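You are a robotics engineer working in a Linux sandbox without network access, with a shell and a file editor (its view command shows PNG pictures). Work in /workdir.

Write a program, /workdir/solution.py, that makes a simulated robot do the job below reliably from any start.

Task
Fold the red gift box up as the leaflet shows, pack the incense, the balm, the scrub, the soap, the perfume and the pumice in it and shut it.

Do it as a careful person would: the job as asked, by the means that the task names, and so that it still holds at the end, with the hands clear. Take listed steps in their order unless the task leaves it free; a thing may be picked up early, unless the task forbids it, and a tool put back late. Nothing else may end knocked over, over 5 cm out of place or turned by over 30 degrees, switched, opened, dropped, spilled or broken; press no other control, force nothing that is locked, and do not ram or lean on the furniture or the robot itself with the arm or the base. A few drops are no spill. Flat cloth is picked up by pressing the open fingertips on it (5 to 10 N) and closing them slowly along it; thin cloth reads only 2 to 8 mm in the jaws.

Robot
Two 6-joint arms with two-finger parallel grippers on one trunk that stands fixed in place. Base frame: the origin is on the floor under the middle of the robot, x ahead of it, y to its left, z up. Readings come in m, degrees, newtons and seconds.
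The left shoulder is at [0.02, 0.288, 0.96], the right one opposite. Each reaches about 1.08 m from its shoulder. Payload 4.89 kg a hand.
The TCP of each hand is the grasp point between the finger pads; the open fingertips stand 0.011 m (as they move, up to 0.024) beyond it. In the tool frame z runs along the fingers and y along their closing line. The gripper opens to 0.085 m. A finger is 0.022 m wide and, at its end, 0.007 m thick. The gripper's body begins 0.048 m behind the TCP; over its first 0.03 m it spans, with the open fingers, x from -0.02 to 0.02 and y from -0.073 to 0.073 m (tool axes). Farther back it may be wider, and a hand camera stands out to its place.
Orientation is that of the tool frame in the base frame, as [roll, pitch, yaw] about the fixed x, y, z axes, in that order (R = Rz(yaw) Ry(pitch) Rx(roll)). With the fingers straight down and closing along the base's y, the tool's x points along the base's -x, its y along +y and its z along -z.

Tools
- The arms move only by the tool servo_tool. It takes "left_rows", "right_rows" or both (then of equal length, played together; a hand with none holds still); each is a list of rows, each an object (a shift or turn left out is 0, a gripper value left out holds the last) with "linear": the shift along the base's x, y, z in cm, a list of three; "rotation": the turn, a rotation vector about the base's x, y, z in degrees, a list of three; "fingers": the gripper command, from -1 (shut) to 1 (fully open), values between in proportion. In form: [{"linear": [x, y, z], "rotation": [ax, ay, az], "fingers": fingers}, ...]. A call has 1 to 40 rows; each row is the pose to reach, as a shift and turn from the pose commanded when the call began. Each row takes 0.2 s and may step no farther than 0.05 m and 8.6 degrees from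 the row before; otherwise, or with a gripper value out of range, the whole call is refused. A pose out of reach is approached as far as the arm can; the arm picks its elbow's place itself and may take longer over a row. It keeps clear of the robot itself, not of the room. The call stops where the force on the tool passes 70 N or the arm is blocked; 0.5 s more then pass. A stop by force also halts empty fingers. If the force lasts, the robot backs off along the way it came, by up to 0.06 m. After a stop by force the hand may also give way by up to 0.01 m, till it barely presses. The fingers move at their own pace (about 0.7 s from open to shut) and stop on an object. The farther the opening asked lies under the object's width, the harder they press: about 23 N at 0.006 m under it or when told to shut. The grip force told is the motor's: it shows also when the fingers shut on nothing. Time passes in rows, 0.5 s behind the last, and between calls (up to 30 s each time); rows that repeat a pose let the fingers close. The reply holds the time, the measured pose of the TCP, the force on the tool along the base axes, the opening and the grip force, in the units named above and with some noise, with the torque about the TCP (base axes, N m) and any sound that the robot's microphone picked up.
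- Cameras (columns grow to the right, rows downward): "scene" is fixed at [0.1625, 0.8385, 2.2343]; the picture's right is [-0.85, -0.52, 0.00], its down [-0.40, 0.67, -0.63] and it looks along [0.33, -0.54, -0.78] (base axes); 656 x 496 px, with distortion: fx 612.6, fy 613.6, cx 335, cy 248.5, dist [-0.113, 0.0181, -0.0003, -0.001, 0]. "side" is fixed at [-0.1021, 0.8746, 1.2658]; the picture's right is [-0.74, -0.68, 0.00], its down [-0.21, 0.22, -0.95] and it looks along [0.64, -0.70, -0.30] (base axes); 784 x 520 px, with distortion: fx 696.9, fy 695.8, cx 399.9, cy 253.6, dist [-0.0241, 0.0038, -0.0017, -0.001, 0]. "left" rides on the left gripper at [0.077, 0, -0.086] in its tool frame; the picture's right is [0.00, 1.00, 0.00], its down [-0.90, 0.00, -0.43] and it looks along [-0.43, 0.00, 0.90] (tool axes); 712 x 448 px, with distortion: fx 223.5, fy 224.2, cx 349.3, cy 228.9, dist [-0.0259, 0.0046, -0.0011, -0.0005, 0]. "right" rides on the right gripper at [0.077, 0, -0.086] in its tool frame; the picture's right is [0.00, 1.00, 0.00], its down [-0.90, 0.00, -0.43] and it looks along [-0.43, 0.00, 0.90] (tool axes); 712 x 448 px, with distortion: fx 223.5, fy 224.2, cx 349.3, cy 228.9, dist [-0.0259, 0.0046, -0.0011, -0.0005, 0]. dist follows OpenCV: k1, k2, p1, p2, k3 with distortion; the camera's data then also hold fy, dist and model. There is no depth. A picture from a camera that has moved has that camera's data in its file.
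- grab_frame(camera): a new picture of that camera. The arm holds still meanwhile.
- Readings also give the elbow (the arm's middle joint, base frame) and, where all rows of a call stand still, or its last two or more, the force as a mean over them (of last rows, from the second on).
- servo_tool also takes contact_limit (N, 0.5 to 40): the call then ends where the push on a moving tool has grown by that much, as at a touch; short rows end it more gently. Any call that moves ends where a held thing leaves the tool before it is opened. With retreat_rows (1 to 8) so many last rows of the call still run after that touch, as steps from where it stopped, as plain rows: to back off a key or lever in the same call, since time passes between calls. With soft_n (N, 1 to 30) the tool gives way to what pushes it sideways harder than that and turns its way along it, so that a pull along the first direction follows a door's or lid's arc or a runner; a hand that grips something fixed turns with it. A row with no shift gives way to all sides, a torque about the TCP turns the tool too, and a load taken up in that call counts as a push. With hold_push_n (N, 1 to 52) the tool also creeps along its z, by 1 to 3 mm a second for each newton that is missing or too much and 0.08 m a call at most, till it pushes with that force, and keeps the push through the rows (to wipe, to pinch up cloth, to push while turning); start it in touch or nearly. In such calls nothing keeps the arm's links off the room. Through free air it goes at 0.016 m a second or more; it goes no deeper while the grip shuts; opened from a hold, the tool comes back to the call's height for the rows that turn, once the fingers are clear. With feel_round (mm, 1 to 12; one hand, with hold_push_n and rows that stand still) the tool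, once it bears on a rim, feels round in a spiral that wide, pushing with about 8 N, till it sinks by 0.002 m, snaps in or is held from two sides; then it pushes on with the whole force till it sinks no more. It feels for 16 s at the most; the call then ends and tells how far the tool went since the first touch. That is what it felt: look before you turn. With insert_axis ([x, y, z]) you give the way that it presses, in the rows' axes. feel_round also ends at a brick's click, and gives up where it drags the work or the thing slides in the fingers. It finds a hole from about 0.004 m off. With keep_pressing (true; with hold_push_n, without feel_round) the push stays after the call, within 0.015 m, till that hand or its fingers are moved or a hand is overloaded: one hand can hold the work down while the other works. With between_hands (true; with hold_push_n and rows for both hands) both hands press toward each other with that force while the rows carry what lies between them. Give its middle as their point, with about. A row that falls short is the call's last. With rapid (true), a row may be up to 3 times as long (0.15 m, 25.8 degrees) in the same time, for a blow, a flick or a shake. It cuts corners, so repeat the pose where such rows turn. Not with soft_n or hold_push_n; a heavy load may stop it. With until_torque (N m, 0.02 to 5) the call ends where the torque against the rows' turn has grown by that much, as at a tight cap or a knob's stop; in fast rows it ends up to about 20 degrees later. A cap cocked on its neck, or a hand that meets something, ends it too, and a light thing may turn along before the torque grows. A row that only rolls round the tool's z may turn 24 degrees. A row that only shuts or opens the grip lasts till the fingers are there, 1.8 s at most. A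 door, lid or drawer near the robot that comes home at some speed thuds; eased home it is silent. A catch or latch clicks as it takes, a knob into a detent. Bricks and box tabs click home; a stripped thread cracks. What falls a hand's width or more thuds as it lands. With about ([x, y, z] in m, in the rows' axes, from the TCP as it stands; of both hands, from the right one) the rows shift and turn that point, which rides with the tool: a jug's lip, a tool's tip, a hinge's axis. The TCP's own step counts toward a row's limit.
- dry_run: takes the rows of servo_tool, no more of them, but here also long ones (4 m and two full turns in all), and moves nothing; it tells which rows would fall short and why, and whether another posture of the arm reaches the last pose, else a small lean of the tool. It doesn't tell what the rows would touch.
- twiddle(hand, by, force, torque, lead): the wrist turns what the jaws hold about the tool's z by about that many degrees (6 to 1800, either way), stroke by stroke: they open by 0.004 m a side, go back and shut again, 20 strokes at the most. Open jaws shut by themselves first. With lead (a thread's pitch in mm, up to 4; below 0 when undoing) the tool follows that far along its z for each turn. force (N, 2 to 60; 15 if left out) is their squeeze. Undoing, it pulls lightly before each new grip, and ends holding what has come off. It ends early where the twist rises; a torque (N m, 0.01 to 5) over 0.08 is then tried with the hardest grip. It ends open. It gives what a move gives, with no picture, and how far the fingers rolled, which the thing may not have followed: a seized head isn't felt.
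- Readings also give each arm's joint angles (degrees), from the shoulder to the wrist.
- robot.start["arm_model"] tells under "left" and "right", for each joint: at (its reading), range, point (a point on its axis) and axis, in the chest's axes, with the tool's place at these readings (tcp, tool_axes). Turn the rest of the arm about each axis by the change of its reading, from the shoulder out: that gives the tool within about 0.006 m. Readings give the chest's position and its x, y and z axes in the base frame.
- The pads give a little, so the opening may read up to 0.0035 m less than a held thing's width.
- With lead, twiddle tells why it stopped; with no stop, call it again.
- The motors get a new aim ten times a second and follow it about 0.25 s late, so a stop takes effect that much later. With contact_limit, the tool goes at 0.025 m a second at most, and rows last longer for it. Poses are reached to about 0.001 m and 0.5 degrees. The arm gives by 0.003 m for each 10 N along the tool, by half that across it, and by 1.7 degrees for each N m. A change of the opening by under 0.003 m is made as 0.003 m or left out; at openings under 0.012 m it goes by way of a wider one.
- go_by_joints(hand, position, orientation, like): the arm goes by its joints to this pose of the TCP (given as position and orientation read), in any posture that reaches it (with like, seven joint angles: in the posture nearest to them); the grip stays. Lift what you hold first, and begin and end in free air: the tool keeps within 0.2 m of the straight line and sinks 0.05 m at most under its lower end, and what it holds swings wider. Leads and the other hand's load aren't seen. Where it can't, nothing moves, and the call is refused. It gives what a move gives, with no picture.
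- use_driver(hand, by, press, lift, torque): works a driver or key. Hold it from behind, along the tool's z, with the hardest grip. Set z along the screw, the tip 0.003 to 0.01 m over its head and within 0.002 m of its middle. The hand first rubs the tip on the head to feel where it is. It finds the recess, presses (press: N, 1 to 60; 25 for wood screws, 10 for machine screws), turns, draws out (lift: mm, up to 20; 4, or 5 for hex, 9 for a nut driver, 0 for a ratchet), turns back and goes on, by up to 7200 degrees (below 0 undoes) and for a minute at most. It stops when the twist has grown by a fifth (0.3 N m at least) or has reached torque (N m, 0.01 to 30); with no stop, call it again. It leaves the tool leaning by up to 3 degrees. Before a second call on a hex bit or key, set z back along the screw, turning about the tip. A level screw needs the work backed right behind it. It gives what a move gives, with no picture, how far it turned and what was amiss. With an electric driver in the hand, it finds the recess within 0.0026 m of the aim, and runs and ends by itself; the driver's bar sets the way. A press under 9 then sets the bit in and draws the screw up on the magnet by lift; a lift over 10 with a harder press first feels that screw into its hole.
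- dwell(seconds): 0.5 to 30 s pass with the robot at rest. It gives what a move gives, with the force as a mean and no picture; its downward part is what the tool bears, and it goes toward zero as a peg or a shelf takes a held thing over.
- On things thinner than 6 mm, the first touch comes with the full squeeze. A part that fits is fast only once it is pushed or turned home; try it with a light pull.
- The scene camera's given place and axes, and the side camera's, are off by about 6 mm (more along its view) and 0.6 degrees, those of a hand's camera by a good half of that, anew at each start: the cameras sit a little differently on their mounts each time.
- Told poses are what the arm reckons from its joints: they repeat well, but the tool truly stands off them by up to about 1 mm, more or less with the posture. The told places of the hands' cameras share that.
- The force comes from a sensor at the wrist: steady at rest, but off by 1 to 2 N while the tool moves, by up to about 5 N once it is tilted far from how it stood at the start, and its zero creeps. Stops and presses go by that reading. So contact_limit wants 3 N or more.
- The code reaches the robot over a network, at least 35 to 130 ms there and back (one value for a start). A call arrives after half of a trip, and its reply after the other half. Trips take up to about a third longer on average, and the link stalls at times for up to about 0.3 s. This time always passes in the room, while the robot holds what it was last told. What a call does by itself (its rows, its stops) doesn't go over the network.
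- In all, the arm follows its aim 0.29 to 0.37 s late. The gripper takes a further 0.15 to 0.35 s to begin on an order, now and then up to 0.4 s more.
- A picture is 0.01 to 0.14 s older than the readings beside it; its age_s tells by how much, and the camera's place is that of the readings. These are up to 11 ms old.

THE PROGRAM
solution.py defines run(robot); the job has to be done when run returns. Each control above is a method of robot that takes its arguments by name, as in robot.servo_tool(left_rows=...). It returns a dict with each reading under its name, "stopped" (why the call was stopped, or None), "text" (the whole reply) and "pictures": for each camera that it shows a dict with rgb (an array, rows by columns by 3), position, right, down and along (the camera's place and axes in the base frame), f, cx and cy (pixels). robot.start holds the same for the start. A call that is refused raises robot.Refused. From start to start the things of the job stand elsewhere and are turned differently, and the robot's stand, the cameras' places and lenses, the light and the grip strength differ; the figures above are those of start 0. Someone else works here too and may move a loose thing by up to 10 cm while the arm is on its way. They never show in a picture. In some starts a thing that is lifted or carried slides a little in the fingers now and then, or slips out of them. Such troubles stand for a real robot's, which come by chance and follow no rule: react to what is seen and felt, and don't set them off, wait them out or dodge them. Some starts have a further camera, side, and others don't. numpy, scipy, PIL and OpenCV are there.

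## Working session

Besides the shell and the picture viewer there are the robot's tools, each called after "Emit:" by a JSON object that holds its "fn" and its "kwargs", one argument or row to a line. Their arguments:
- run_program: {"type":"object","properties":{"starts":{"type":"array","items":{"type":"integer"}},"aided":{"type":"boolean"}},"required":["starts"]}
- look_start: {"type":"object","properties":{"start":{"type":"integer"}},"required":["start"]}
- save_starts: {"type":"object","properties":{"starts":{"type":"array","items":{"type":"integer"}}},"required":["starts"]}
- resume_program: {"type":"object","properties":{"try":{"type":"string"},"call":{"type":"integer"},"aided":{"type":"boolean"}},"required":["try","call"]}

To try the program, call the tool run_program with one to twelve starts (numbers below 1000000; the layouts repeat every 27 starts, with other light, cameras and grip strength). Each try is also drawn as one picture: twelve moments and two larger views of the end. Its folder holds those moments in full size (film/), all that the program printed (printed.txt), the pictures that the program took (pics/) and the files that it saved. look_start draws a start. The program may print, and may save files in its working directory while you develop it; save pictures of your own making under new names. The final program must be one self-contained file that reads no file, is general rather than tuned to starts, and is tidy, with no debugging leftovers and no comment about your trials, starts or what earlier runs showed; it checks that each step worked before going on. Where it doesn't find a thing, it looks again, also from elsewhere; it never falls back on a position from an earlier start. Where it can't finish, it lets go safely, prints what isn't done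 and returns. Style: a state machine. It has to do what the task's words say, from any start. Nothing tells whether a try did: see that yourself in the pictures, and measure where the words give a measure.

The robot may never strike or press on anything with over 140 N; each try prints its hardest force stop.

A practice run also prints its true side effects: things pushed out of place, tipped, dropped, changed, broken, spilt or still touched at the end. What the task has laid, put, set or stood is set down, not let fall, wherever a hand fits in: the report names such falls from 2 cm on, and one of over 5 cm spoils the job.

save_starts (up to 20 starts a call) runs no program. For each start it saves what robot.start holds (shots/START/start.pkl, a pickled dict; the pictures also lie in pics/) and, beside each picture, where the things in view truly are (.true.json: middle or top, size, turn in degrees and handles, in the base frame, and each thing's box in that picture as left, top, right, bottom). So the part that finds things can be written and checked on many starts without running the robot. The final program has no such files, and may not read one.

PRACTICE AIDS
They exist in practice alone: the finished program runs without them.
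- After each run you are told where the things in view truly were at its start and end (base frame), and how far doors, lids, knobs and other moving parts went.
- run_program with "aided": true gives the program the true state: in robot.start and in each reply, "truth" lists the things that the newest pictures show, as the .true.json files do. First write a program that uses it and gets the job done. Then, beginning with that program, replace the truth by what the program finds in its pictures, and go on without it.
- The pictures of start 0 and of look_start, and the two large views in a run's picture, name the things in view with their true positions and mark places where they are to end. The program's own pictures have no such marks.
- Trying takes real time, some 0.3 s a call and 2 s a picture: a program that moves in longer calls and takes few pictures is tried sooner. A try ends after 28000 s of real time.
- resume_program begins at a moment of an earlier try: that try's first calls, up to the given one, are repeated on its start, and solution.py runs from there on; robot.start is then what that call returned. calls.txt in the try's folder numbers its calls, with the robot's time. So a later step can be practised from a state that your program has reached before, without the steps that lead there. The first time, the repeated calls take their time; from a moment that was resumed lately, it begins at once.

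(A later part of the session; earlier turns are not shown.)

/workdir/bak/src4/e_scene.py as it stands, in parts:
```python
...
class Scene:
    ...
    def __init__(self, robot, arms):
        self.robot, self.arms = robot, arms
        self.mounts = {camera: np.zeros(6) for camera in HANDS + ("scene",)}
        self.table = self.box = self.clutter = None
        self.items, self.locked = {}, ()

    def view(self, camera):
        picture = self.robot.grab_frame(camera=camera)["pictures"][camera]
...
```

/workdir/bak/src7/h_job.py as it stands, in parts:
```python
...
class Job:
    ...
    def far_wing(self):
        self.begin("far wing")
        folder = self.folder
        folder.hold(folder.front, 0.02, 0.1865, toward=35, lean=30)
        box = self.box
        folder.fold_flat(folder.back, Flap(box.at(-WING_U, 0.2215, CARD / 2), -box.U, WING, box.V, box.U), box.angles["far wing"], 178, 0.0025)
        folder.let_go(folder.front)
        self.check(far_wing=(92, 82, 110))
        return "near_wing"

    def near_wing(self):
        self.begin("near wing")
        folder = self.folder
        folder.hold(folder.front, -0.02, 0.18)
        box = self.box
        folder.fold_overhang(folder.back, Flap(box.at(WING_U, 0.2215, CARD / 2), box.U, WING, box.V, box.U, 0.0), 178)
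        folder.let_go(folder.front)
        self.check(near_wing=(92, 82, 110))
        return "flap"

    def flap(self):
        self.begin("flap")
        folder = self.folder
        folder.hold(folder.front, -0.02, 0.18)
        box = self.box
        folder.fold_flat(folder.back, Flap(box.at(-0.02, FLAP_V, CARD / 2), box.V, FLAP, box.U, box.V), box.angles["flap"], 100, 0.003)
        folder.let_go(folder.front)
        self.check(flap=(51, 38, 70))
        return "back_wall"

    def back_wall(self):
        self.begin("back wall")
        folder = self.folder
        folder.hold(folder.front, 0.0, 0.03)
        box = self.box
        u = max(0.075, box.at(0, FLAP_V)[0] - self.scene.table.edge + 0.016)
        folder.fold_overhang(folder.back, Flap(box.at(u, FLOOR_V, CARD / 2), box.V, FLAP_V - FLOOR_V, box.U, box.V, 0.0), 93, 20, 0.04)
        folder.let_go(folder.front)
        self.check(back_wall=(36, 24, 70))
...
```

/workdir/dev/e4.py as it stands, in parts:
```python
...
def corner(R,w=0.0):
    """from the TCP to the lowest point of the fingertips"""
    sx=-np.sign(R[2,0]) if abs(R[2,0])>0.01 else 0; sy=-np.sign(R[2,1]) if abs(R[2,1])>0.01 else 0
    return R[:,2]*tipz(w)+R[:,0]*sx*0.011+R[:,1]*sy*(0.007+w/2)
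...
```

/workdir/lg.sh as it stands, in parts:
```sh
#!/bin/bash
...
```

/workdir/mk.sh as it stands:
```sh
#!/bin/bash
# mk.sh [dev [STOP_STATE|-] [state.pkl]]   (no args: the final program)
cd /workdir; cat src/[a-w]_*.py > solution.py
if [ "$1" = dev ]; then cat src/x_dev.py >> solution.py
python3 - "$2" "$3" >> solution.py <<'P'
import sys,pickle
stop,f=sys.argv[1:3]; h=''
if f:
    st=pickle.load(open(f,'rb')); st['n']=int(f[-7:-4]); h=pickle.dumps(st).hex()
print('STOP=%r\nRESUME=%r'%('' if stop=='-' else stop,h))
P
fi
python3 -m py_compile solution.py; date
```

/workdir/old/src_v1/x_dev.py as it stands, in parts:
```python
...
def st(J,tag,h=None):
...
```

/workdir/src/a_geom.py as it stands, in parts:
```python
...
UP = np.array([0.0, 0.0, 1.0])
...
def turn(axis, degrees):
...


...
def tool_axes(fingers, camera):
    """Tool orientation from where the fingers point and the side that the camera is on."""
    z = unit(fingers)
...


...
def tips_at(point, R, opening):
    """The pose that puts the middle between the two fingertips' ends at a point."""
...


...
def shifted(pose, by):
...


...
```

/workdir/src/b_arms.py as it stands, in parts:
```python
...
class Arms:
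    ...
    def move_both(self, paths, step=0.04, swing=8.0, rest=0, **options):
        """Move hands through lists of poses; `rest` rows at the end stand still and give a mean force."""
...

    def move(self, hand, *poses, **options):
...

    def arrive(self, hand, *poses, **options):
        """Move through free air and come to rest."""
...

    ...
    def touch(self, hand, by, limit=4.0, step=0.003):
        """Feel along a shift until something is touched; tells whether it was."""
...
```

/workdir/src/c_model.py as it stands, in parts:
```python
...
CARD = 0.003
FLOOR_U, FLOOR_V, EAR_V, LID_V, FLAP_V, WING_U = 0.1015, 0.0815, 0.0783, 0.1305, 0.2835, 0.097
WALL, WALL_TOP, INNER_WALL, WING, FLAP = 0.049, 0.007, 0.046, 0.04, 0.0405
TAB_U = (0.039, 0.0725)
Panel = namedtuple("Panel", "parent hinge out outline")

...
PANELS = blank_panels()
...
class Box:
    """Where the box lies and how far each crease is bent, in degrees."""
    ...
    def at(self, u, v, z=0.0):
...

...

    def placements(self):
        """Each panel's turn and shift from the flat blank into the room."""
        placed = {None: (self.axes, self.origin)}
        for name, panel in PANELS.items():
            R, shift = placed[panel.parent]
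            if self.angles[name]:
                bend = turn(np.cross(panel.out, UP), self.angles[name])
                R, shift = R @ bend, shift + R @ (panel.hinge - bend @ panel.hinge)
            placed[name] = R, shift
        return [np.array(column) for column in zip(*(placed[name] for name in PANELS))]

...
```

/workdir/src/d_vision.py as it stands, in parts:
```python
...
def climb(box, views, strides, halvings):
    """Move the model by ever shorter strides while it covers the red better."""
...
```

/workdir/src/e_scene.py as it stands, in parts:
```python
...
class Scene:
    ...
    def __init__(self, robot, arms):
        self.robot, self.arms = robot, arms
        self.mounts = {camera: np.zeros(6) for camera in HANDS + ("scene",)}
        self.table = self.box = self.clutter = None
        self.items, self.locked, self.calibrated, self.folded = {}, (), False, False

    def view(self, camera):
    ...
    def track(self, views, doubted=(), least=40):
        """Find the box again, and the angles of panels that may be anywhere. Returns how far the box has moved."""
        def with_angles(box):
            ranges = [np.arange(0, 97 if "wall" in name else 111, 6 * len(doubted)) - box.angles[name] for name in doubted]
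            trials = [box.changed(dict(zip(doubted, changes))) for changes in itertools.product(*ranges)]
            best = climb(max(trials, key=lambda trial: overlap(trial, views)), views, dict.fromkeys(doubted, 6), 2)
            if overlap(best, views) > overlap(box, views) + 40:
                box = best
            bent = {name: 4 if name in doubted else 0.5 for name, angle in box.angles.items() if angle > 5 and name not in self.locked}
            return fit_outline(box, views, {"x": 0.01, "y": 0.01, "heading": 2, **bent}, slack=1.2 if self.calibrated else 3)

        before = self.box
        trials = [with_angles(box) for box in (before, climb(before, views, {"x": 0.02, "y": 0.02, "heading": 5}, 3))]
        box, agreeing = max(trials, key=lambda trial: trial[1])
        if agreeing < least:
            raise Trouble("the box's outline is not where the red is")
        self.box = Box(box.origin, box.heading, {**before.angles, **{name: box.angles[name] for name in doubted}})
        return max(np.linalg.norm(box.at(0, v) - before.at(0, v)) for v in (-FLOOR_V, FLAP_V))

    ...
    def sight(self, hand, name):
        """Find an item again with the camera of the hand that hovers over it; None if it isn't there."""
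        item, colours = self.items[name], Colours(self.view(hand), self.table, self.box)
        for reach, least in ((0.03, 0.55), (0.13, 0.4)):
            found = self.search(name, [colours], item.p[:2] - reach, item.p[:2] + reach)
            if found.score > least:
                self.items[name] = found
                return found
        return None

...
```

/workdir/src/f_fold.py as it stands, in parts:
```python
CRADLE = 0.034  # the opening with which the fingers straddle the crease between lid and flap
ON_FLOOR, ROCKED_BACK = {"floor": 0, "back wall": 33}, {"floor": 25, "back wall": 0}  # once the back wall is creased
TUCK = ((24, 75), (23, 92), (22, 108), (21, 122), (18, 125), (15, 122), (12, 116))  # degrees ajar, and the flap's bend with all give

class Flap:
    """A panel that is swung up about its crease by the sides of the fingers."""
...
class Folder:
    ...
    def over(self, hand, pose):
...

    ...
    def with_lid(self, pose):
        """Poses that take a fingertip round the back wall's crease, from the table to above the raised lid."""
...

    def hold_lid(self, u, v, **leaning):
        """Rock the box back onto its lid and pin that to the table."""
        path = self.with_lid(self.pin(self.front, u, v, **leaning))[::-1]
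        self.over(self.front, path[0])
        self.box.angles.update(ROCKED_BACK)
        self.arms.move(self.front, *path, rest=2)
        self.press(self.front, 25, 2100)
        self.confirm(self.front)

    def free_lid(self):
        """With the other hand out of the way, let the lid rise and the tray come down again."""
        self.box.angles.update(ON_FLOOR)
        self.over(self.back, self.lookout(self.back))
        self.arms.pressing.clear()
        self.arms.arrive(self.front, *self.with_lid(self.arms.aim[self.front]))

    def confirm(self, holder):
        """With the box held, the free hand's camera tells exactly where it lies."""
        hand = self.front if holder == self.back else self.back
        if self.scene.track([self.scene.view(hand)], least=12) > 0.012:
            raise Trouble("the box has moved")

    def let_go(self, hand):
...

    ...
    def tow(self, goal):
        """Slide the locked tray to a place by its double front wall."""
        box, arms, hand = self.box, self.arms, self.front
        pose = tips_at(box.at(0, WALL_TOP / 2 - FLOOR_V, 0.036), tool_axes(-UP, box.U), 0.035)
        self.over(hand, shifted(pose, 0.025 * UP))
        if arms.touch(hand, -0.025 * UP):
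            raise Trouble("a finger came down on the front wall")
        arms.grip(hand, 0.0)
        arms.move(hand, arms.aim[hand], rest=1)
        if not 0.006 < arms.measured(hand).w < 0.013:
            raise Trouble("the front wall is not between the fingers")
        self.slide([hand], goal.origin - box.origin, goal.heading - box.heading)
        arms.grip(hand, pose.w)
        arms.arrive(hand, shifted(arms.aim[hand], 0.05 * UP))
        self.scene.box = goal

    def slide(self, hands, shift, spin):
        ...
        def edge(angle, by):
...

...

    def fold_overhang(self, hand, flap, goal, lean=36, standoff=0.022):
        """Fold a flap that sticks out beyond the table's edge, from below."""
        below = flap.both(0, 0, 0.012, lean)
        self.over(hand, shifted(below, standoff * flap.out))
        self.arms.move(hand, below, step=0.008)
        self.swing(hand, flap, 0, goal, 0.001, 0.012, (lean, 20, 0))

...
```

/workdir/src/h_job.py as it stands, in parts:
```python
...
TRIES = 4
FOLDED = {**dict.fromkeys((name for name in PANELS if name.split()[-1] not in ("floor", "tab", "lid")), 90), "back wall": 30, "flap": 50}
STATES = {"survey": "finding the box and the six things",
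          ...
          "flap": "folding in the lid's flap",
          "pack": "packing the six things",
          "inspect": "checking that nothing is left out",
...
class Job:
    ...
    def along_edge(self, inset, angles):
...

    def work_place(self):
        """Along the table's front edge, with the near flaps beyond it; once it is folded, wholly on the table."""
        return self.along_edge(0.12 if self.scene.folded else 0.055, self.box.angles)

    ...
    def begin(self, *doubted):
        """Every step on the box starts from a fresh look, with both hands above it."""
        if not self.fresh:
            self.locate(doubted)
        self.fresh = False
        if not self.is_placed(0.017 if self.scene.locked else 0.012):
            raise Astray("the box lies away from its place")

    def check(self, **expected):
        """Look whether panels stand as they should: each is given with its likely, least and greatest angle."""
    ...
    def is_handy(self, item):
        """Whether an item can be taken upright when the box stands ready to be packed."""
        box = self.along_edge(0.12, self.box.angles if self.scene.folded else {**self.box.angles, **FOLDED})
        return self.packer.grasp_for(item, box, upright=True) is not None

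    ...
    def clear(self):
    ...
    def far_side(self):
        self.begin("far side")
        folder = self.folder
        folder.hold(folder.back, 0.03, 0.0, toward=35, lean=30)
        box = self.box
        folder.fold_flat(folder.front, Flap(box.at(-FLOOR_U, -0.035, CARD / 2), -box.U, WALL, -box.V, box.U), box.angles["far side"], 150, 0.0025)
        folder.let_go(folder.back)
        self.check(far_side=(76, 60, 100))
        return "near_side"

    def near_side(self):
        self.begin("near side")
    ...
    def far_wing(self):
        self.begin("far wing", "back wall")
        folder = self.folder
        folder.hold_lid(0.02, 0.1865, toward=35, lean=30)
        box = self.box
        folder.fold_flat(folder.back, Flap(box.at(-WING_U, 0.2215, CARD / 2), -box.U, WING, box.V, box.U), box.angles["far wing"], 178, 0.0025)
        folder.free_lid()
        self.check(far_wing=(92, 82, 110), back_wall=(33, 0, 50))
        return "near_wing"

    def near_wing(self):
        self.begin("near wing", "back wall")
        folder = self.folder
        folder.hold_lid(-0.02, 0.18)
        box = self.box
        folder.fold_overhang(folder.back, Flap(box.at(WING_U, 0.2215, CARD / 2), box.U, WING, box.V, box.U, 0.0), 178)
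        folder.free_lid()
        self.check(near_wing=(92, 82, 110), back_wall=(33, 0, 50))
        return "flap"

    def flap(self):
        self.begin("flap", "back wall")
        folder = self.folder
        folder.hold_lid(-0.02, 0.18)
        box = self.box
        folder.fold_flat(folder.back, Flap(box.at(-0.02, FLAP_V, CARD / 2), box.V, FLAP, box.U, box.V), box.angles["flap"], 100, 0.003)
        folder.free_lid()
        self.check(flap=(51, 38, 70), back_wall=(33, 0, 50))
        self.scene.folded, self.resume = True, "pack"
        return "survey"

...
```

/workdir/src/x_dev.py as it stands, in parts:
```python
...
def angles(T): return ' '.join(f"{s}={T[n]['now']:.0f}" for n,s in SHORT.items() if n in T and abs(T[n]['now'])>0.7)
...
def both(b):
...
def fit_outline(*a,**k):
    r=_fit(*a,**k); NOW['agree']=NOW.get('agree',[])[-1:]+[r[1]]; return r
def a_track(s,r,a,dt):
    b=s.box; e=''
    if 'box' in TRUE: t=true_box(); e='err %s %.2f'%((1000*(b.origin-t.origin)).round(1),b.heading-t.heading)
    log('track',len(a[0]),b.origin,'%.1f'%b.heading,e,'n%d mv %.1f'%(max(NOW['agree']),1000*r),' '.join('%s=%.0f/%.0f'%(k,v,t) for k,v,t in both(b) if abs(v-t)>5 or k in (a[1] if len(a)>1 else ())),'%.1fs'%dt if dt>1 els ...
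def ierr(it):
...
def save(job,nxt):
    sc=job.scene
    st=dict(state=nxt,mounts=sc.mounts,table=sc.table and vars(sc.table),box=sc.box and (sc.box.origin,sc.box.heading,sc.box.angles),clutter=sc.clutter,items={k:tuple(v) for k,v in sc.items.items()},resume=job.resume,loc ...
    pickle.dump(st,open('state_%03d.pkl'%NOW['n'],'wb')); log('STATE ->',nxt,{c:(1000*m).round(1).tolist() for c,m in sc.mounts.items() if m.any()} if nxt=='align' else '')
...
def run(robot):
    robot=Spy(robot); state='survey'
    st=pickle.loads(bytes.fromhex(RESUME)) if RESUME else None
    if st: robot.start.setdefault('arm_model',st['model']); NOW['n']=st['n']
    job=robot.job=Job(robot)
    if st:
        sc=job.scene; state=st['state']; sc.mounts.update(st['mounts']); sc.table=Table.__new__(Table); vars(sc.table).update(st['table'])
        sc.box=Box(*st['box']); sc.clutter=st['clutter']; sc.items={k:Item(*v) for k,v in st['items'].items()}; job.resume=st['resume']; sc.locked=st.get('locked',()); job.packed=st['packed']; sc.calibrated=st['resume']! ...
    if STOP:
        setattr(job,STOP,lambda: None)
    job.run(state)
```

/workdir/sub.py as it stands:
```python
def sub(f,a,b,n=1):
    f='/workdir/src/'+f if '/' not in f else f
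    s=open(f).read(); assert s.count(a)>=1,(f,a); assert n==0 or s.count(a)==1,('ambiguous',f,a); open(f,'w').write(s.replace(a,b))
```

View /workdir/runs/047_start2/film.png

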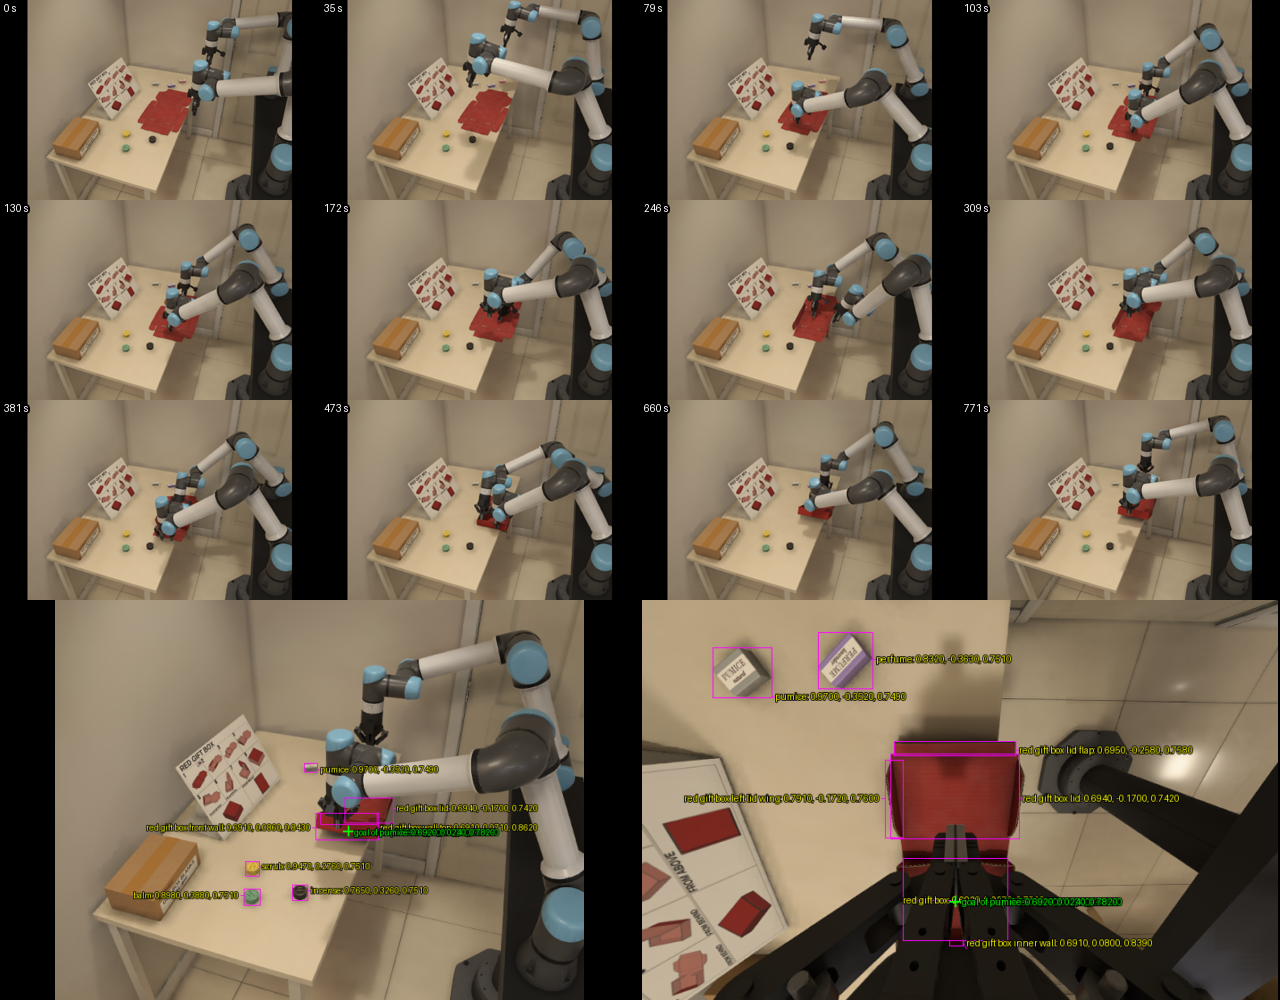

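```bash
cd /workdir && python3 - <<'P'
from sub import sub
sub('f_fold.py','''ON_FLOOR, ROCKED_BACK = {"floor": 0, "back wall": 33}, {"floor": 25, "back wall": 0}  # once the back wall is creased
''','')
sub('c_model.py','''Panel = namedtuple(''','''ON_FLOOR, ON_LID = {"floor": 0, "back wall": 32}, {"floor": 29, "back wall": 0}  # how the empty box can rest once its back wall is creased
Panel = namedtuple(''')
sub('c_model.py','''    def placements(self):''','''    def bent(self, angles):
        """A copy with some panels at other angles."""
        return Box(self.origin, self.heading, {**self.angles, **angles})

    def placements(self):''')
sub('e_scene.py','''        self.items, self.locked, self.calibrated, self.folded = {}, (), False, False
''','''        self.items, self.locked = {}, ()
        self.calibrated = self.rocks = self.folded = False
''')
sub('e_scene.py','''        before = self.box
        trials = [with_angles(box) for box in (before, climb(before, views, {"x": 0.02, "y": 0.02, "heading": 5}, 3))]
        box, agreeing = max(trials, key=lambda trial: trial[1])
''','''        postures = [self.box.bent(rest) for rest in (ON_FLOOR, ON_LID)] if self.rocks else [self.box]
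        trials = [(before, *with_angles(box)) for before in postures
                  for box in (before, climb(before, views, {"x": 0.02, "y": 0.02, "heading": 5}, 3))]
        before, box, agreeing = max(trials, key=lambda trial: trial[2])
''')
sub('f_fold.py','''        self.box.angles.update(ROCKED_BACK)''','''        self.box.angles.update(ON_LID)''')
sub('f_fold.py','''        """With the other hand out of the way, let the lid rise and the tray come down again."""''','''        """Let go of the lid so that, if it rises, it does so slowly and with the other hand out of its way."""''')
sub('f_fold.py','''    def confirm(self, holder):''','''    def lower_tray(self):
        """Rock the box forward onto its floor, with the lid between the hand that pins it and one below its corner."""
        arms, lid = self.arms, self.lid_end(FLAP_V)
        self.slip_under(self.back, lid, 20, 0.04)
        below = [lid.both(angle, 0, 0.012, 20) for angle in range(0, 25, 4)]
        self.box.angles.update(ON_FLOOR)
        arms.pressing.clear()
        arms.move_both({self.front: self.with_lid(shifted(arms.aim[self.front], 0.018 * UP)), self.back: below})
        arms.arrive(self.back, shifted(below[-1], 0.04 * self.box.V))

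    def lid_end(self, v):
        """Back wall and lid as one flap that ends at `v`, taken where they stick out beyond the table's edge."""
        box = self.box
        u = max(0.07, box.at(0, v)[0] - self.scene.table.edge + 0.014)
        return Flap(box.at(u, FLOOR_V, CARD / 2), box.V, v - FLOOR_V, box.U, box.V, 0.0)

    def confirm(self, holder):''')
sub('f_fold.py','''    def fold_overhang(self, hand, flap, goal, lean=36, standoff=0.022):
        """Fold a flap that sticks out beyond the table's edge, from below."""
        below = flap.both(0, 0, 0.012, lean)
        self.over(hand, shifted(below, standoff * flap.out))
        self.arms.move(hand, below, step=0.008)
''','''    def slip_under(self, hand, flap, lean, standoff):
        below = flap.both(0, 0, 0.012, lean)
        self.over(hand, shifted(below, standoff * flap.out))
        self.arms.move(hand, below, step=0.008)

    def fold_overhang(self, hand, flap, goal, lean=36, standoff=0.022):
        """Fold a flap that sticks out beyond the table's edge, from below."""
        self.slip_under(hand, flap, lean, standoff)
''')
sub('h_job.py','''        box = self.box
        u = max(0.07, box.at(0, FLAP_V + FLAP)[0] - self.scene.table.edge + 0.014)
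        flap = Flap(box.at(u, FLOOR_V, CARD / 2), box.V, FLAP_V + FLAP - FLOOR_V, box.U, box.V, 0.0)
        folder.fold_overhang(folder.back, flap, 93, 20, 0.03)
        folder.let_go(folder.front)
        self.check(back_wall=(33, 22, 50))
''','''        folder.fold_overhang(folder.back, folder.lid_end(FLAP_V + FLAP), 96, 20, 0.03)
        folder.let_go(folder.front)
        self.check(back_wall=(33, 22, 50))
        self.scene.rocks = True
''')
sub('h_job.py','''"far wing", "back wall")''','''"far wing")''')
sub('h_job.py','''"near wing", "back wall")''','''"near wing")''')
sub('h_job.py','''"flap", "back wall")''','''"flap")''')
sub('h_job.py',''', back_wall=(33, 0, 50))''',''')''',0)
sub('h_job.py','''        self.check(flap=(51, 38, 70))
        self.scene.folded, self.resume = True, "pack"
''','''        self.check(flap=(51, 38, 70))
        return "tray_down"

    def tray_down(self):
        self.begin()
        if self.box.angles["floor"]:
            self.folder.hold_lid(-0.02, 0.18)
            self.folder.lower_tray()
        self.check(back_wall=(32, 15, 50))
        self.scene.rocks, self.scene.folded, self.resume = False, True, "pack"
''')
sub('h_job.py','''          "pack": "packing''','''          "tray_down": "standing the box on its floor again",
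          "pack": "packing''')
sub('h_job.py','''        box = self.along_edge(0.12, self.box.angles if self.scene.folded else {**self.box.angles, **FOLDED})''','''        box = self.along_edge(0.12, self.box.angles if self.scene.folded else {**self.box.angles, **FOLDED})''')
sub('h_job.py','''FOLDED = {**dict.fromkeys((name for name in PANELS if name.split()[-1] not in ("floor", "tab", "lid")), 90), "back wall": 30, "flap": 50}''','''FOLDED = {**dict.fromkeys((name for name in PANELS if name.split()[-1] not in ("tab", "lid")), 90), **ON_FLOOR, "flap": 50}''')
sub('x_dev.py','folded=sc.folded,','folded=sc.folded,rocks=sc.rocks,')
sub('x_dev.py',"sc.calibrated=st['resume']!='calibrate';","sc.calibrated=st['resume']!='calibrate'; sc.rocks=st.get('rocks',False);")
sub('x_dev.py',"'n%d mv %.1f'%(max(NOW['agree']),1000*r)","'n%s mv %.1f'%(NOW['agree'] if s.rocks else max(NOW['agree'][-2:]),1000*r)+(' floor=%d'%b.angles['floor'] if s.rocks else '')")
sub('x_dev.py',"NOW.get('agree',[])[-1:]","NOW.get('agree',[])[-3:]")
P
./mk.sh dev survey dev/bw_219.pkl
```

```text
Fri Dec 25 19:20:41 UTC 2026
```

Emit:
{"fn": "resume_program", "kwargs": {
  "try": "046_start2",
  "call": 219,
  "aided": true
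}}

```text
start 2: the program ran to its end; ended at 735 s after 96 calls; force stops 0; side effects: none; picture: runs/048_start2/film.png
truly, at the start (base frame, m): red gift box middle [0.779, 0.007, 0.741], turned 177.0 degrees; incense middle [0.77, 0.267, 0.751], turned 22.0 degrees; red gift box inside top [0.779, 0.005, 0.743], turned 177.0 degrees; balm middle [0.898, 0.388, 0.751], turned 151.0 degrees; scrub middle [0.947, 0.276, 0.751], turned -88.0 degrees; soap middle [0.766, -0.461, 0.75], turned 28.0 degrees; perfume middle [0.832, -0.363, 0.751], turned 36.0 degrees; pumice middle [0.97, -0.352, 0.749], turned -153.0 degrees; red gift box right front ear middle [0.659, 0.121, 0.741], turned to -0.0 degrees (shut 90.0, open 0.0); red gift box right side middle [0.653, 0.013, 0.741], turned to 0.0 degrees (shut 90.0, open 0.0); red gift box right lid wing middle [0.653, -0.197, 0.741], turned to 0.0 degrees (shut 90.0, open 0.0); red gift box inner wall middle [0.787, 0.168, 0.741], turned to -0.0 degrees (shut 90.0, open 0.0); red gift box wall top middle [0.786, 0.141, 0.741], turned to -0.0 degrees (shut 90.0, open 0.0); red gift box front wall middle [0.785, 0.113, 0.741], turned to -0.0 degrees (shut 90.0, open 0.0); red gift box right back ear middle [0.648, -0.092, 0.741], turned to 0.0 degrees (shut 90.0, open 0.0); red gift box lid middle [0.769, -0.2, 0.741], turned to 0.0 degrees (shut 90.0, open 0.0)
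truly, at the end (base frame, m): red gift box middle [0.699, 0.049, 0.741], turned 179.0 degrees; incense middle [0.765, 0.326, 0.751], turned 22.0 degrees; red gift box inside top [0.699, 0.048, 0.743], turned 179.0 degrees; balm middle [0.898, 0.388, 0.751], turned 151.0 degrees; scrub middle [0.947, 0.276, 0.751], turned -88.0 degrees; soap middle [0.766, -0.461, 0.75], turned 28.0 degrees; perfume middle [0.832, -0.363, 0.751], turned 36.0 degrees; pumice middle [0.97, -0.352, 0.749], turned -153.0 degrees; red gift box lid flap middle [0.694, -0.21, 0.863], turned to 51.2 degrees (shut 90.0, open 0.0); red gift box wall top middle [0.701, 0.128, 0.79], turned to 93.3 degrees (shut 90.0, open 0.0); red gift box front wall middle [0.701, 0.131, 0.766], turned to 89.4 degrees (shut 90.0, open 0.0); red gift box inner wall middle [0.701, 0.124, 0.766], turned to 85.9 degrees (shut 90.0, open 0.0); red gift box lid middle [0.695, -0.141, 0.805], turned to -0.5 degrees (shut 90.0, open 0.0); red gift box left lid wing middle [0.792, -0.136, 0.823], turned to 91.9 degrees (shut 90.0, open 0.0); red gift box right lid wing middle [0.599, -0.132, 0.823], turned to 91.3 degrees (shut 90.0, open 0.0); red gift box right side middle [0.598, 0.052, 0.766], turned to 89.6 degrees (shut 90.0, open 0.0)
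truly, parts that move: red gift box right front ear turns from 90 (shut) to 0 (open) degrees: -0 at the start, -0 to -0 on the way, -0 at the end; red gift box right side turns from 90 (shut) to 0 (open) degrees: 0 at the start, 0 to 89.8 on the way, 89.6 at the end; red gift box right lid wing turns from 90 (shut) to 0 (open) degrees: 0 at the start, 0 to 172 on the way, 91.3 at the end; red gift box inner wall turns from 90 (shut) to 0 (open) degrees: -0 at the start, -0 to 85.9 on the way, 85.9 at the end; red gift box wall top turns from 90 (shut) to 0 (open) degrees: -0 at the start, -0 to 93.6 on the way, 93.3 at the end; red gift box front wall turns from 90 (shut) to 0 (open) degrees: -0 at the start, -0 to 89.4 on the way, 89.4 at the end; red gift box right back ear turns from 90 (shut) to 0 (open) degrees: 0 at the start, 0 to 89.5 on the way, 86.6 at the end; red gift box lid turns from 90 (shut) to 0 (open) degrees: 0 at the start, -0.6 to 0.1 on the way, -0.5 at the end
```

```bash
cd /workdir && W=170 ./lg.sh -v 048 228 400 | grep -v "lean_on\|lift_flat\|views_from"
```

```text
== /workdir/runs/048_start2
 228   504   . over<slip_under r F[ 0. -0.  2.] w0.0 box[0.69, 0.04, 0.741] -180.0 t0 
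 229   506   . slip_under<fold_overhang r F[4. 5. 2.] w0.0  
 230   515   . swing<fold_overhang r F[0. 2. 2.] w0.0 box[0.691, 0.04, 0.741] -180.0 t0 bw=36 flap=2 
 231   524   . swing<fold_overhang r F[-0.  0.  2.] w0.0 rbe=89 bw=85 
 232   526   . swing<fold_overhang r F[0. 1. 2.] w0.0 bw=88 
 233   532   . swing<fold_overhang r F[ 1. -1.  2.] w0.0 box[0.691, 0.04, 0.741] -179.0 t0 rbe=87 bw=35 
 234   533   . let_go<back_wall l F[ 1.  0. -0.] w0.0 box[0.69, 0.04, 0.741] -179.0 t0 
 237   539 track 2 [0.6915 0.0392 0.7406] -89.6 err [ 1.1 -1.1  0.6] -0.10 n121 mv 3.1 back wall=35/34 
 237   539 STATE -> far_wing 
 238   545   . over<hold_lid l F[0. 0. 0.] w0.0  
 239   549   . hold_lid<far_wing l F[-0.  0.  0.] w0.0 box[0.69, 0.032, 0.775] -179.0 t24 bw=30 
 240   551   . touch<press l F[0. 1. 1.] w0.0 box[0.69, 0.028, 0.783] -179.0 t31 row 6 (left hand): TOUCH as much
 243   554 track 1 [0.6922 0.0392 0.7406] -89.7 err [2.  1.7 0.6] -0.36 n[0, 18, 84, 84] mv 0.7 floor=29 back wall=0/30 
 256   586   . swing<fold_flat r F[ 1.  2. 13.] w51.6 lw=172 
 257   587   . swing<fold_flat r F[-1. -1.  2.] w50.0 lw=128 row 5 (right hand): the held thing left the tool; the comma
 258   589   . press_again<swing l F[ 8. -4. 27.] w0.0  
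 259   591   . swing<fold_flat r F[-0.  0.  1.] w50.0 lw=92 
 260   595   . over<free_lid r F[-0. -0.  0.] w0.0  
 261   600   . free_lid<far_wing l F[0. 1. 0.] w0.0  
 264   606 track 2 [0.6928 0.0386 0.7406] -89.8 err [1.6 2.1 0.6] -0.19 n[26, 25, 81, 81] mv 1.0 floor=29 back wall=0/30 far wing=95/92 
 264   606 STATE -> near_wing 
 265   611   . over<hold_lid l F[ 0.  0. -0.] w0.0  
 266   615   . hold_lid<near_wing l F[1. 0. 0.] w0.0  
 267   617   . touch<press l F[1. 0. 1.] w0.0  row 6 (left hand): TOUCH as much
 270   621 track 1 [0.6934 0.0384 0.7406] -89.9 err [2.1 1.6 0.6] -0.31 n[4, 30, 73, 73] mv 0.8 floor=29 back wall=0/30 
 271   626   . over<slip_under r F[-3.  1.  2.] w0.0  
 272   628   . slip_under<fold_overhang r F[1. 1. 2.] w0.0  
 273   634   . swing<fold_overhang r F[ 2. -2. 11.] w0.0 box[0.692, 0.027, 0.783] -179.0 t31 rw=172 
 274   637   . swing<fold_overhang r F[-2.  1.  1.] w0.0 rw=91 
 275   642   . over<free_lid r F[-0. -1.  1.] w0.0  
 276   646   . free_lid<near_wing l F[ 1.  0. -0.] w0.0 box[0.692, 0.028, 0.783] -179.0 t30 
 279   650 track 2 [0.6921 0.0383 0.7406] -89.5 err [0.2 2.  0.6] -0.01 n[11, 23, 77, 77] mv 1.9 floor=29 back wall=0/30 near wing=94/91 
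 279   650 STATE -> flap 
 280   656   . over<hold_lid l F[0. 0. 0.] w0.0  
 281   660   . hold_lid<flap l F[ 1.  0. -0.] w0.0  
 282   662   . touch<press l F[1. 1. 1.] w0.0 box[0.692, 0.027, 0.783] -179.0 t30 row 6 (left hand): TOUCH as much
 285   665 track 1 [0.6929 0.0384 0.7406] -89.6 err [1.2 1.9 0.6] -0.20 n[0, 44, 65, 65] mv 1.0 floor=29 back wall=0/30 
 296   690   . swing<fold_flat r F[-0.  4.  4.] w50.4 flap=102 
 297   692   . swing<fold_flat r F[-0. -0.  0.] w50.4 flap=51 
 298   695   . over<free_lid r F[-0.  0.  1.] w0.0  
 299   699   . free_lid<flap l F[ 0.  0. -1.] w0.0 box[0.692, 0.028, 0.783] -179.0 t30 
 302   704 track 2 [0.6928 0.039  0.7406] -89.5 err [1.1 2.8 0.6] -0.14 n[2, 28, 73, 73] mv 0.8 floor=29 back wall=0/30 flap=52/51 1.2s
 302   704 STATE -> tray_down 
 303   710   . over<hold_lid l F[-0.  0. -0.] w0.0  
 304   714   . hold_lid<tray_down l F[ 1.  0. -0.] w0.0  
 305   716   . touch<press l F[0. 0. 1.] w0.0 box[0.692, 0.027, 0.783] -179.0 t30 row 6 (left hand): TOUCH as much
 308   720 track 1 [0.6952 0.0382 0.7406] -90.0 err [3.4 1.8 0.6] -0.62 n[0, 41, 50, 50] mv 3.2 floor=29 back wall=0/30 
 309   724   . over<slip_under r F[-0. -0.  2.] w0.0  
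 310   726   . slip_under<lower_tray r F[4. 7. 2.] w0.0 flap=76 
 311   729   . lower_tray<tray_down l F[ 0.  1. -1.] w0.0 r F[0. 0. 2.] w0.0 box[0.699, 0.049, 0.741] 179.0 t0 flap=51 
 312   731   . lower_tray<tray_down r F[ 0. -0.  2.] w0.0  
 315   735 track 2 [0.6998 0.0518 0.7406] -91.3 err [0.6 2.4 0.6] 0.05 n[139, 141, 62, 161] mv 15.0 floor=29 back wall=30/30 1.1s
 315   735 STATE -> survey 
```

```bash
cd /workdir && grep -h "fold_overhang<back_wall" runs/04[56]*/log.txt | cut -c1-100 | head -12; grep -h "items" runs/046_start2/log.txt | cut -c1-100; python3 -c "
import pickle;print(pickle.load(open('dev/bw_219.pkl','rb'))['table'])"; ls runs/048_start2/pics | tail -12
```

```text
 318   690   . fold_overhang<back_wall r F[1. 7. 0.] w0.0 box[0.696, 0.04, 0.741] 180.0 flap=76 
 343   755   . fold_overhang<back_wall r F[1. 5. 0.] w0.0 flap=76 
 325   697   . fold_overhang<back_wall r F[1. 4. 2.] w0.0 flap=76 
 352   770   . fold_overhang<back_wall r F[1. 2. 1.] w0.0 flap=76 
 296   646   . fold_overhang<back_wall r F[-1.  3.  0.] w0.0 flap=76 
 303   679   . fold_overhang<back_wall r F[-1.  5.  1.] w0.0 box[0.696, 0.037, 0.741] -180.0 flap=76
 304   670   . fold_overhang<back_wall r F[-0.  4. -2.] w0.0 flap=76 
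 319   678   . fold_overhang<back_wall l F[1. 8. 0.] w0.0 flap=76 
 275   599   . fold_overhang<back_wall r F[-0.  6.  1.] w0.0 flap=76 
 281   621   . fold_overhang<back_wall r F[1. 4. 0.] w0.0 flap=76 
 304   692   . fold_overhang<back_wall l F[ 1. 10.  1.] w0.0 box[0.644, -0.039, 0.741] -1.0 flap=76 
 311   681   . fold_overhang<back_wall r F[-1.  5.  0.] w0.0 flap=76 
  13    22 items 44.5s table 0.7406 0.630 [-0.6    0.593] 
  33    65 items 15.6s table 0.7406 0.630 [-0.6    0.593] 
 301   671 items 24.1s table 0.7406 0.632 [-0.6    0.593] 
 396   878 items 10.4s table 0.7406 0.632 [-0.6    0.593] 
{'z': np.float64(0.7406027785129798), 'edge': np.float64(0.6323489879000996), 'ends': [np.float64(-0.5997494394065958), np.float64(0.5925747564566727)]}
332_right.json
332_right.png
349_left.json
349_left.png
350_right.json
350_right.png
357_right.json
357_right.png
363_left.json
363_left.png
364_right.json
364_right.png
```

```bash
cd /workdir && python3 - <<'P'
from sub import sub
sub('c_model.py','{"floor": 29, "back wall": 0}','{"floor": 30, "back wall": 0}')
sub('e_scene.py','''        trials = [(before, *with_angles(box)) for before in postures
                  for box in (before, climb(before, views, {"x": 0.02, "y": 0.02, "heading": 5}, 3))]
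        before, box, agreeing = max(trials, key=lambda trial: trial[2])
''','''        starts = postures + [climb(posture, views, {"x": 0.02, "y": 0.02, "heading": 5}, 3) for posture in postures]
        box, agreeing = max(map(with_angles, starts), key=lambda trial: trial[1])
        before = min(postures, key=lambda posture: abs(posture.angles["floor"] - box.angles["floor"]))
''')
s=open('src/f_fold.py').read()
a=s.index('    def lower_tray(self):'); b=s.index('    def confirm(self, holder):')
s=s[:a]+'''    def lower_tray(self):
        """Rock the box forward onto its floor, with the lid between the hand that pins it and one below its near edge."""
        box, arms = self.box, self.arms
        self.slip_under(self.back, Flap(box.at(0, 0.25, -0.002), box.U, WING_U + CARD / 2, box.V, box.U, 0.0), 36, 0.022)
        above, below = self.with_lid(shifted(arms.aim[self.front], 0.018 * UP)), self.with_lid(arms.aim[self.back])[:7]
        box.angles.update(ON_FLOOR)
        arms.pressing.clear()
        arms.move_both({self.front: above, self.back: below})
        arms.arrive(self.back, shifted(below[-1], 0.03 * box.U))

'''+s[b:]
open('src/f_fold.py','w').write(s)
sub('h_job.py','''        folder.fold_overhang(folder.back, folder.lid_end(FLAP_V + FLAP), 96, 20, 0.03)
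''','''        box, end = self.box, FLAP_V + FLAP
        u = max(0.068, box.at(0, end)[0] - self.scene.table.edge + 0.016)
        folder.fold_overhang(folder.back, Flap(box.at(u, FLOOR_V, CARD / 2), box.V, end - FLOOR_V, box.U, box.V, 0.0), 96, 20, 0.03)
''')
sub('h_job.py','0.12 if self.scene.folded else 0.055','0.12 if self.scene.folded else 0.052')
sub('h_job.py','0.017 if self.scene.locked else 0.012','0.02 if self.scene.rocks or self.scene.folded else 0.012')
P
grep -n "def is_placed" -A5 src/h_job.py; ./mk.sh dev
```

```text
111:    def is_placed(self, tolerance):
112-        goal, folded = self.work_place(), self.scene.folded
113-        misses = [np.abs(self.box.at(0, v) - goal.at(0, v))[:2] for v in (-FLOOR_V, FLOOR_V if folded else FLAP_V)]
114-        return (np.max(misses, axis=0) < tolerance * np.array([1.5 if folded else 1, 2])).all()
115-
116-    def begin(self, *doubted):
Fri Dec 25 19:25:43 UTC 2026
```

```bash
cd /workdir && python3 - <<'P'
from sub import sub
sub('f_fold.py','''        pose = tips_at(box.at(0, WALL_TOP / 2 - FLOOR_V, 0.036), tool_axes(-UP, box.U), 0.035)
        self.over(hand, shifted(pose, 0.025 * UP))
        if arms.touch(hand, -0.025 * UP):
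''','''        tilt, hinge = turn(np.cross(UP, box.V), box.angles["floor"]), box.at(0, FLOOR_V, CARD / 2)
        wall, rise = hinge + tilt @ (box.at(0, WALL_TOP / 2 - FLOOR_V, 0.036) - hinge), tilt @ UP
        pose = tips_at(wall, tool_axes(-rise, box.U), 0.035)
        self.over(hand, shifted(pose, 0.025 * rise))
        if arms.touch(hand, -0.025 * rise):
''')
sub('f_fold.py','''        arms.arrive(hand, shifted(arms.aim[hand], 0.05 * UP))
        self.scene.box = goal
''','''        arms.arrive(hand, shifted(arms.aim[hand], 0.05 * rise))
        self.scene.box = goal
''')
sub('e_scene.py','((0.03, 0.55), (0.13, 0.4))','((0.03, 0.55), (0.13, 0.45))')
P
./mk.sh dev; cp -r src bak/src8
```

```text
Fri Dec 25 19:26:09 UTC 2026
```

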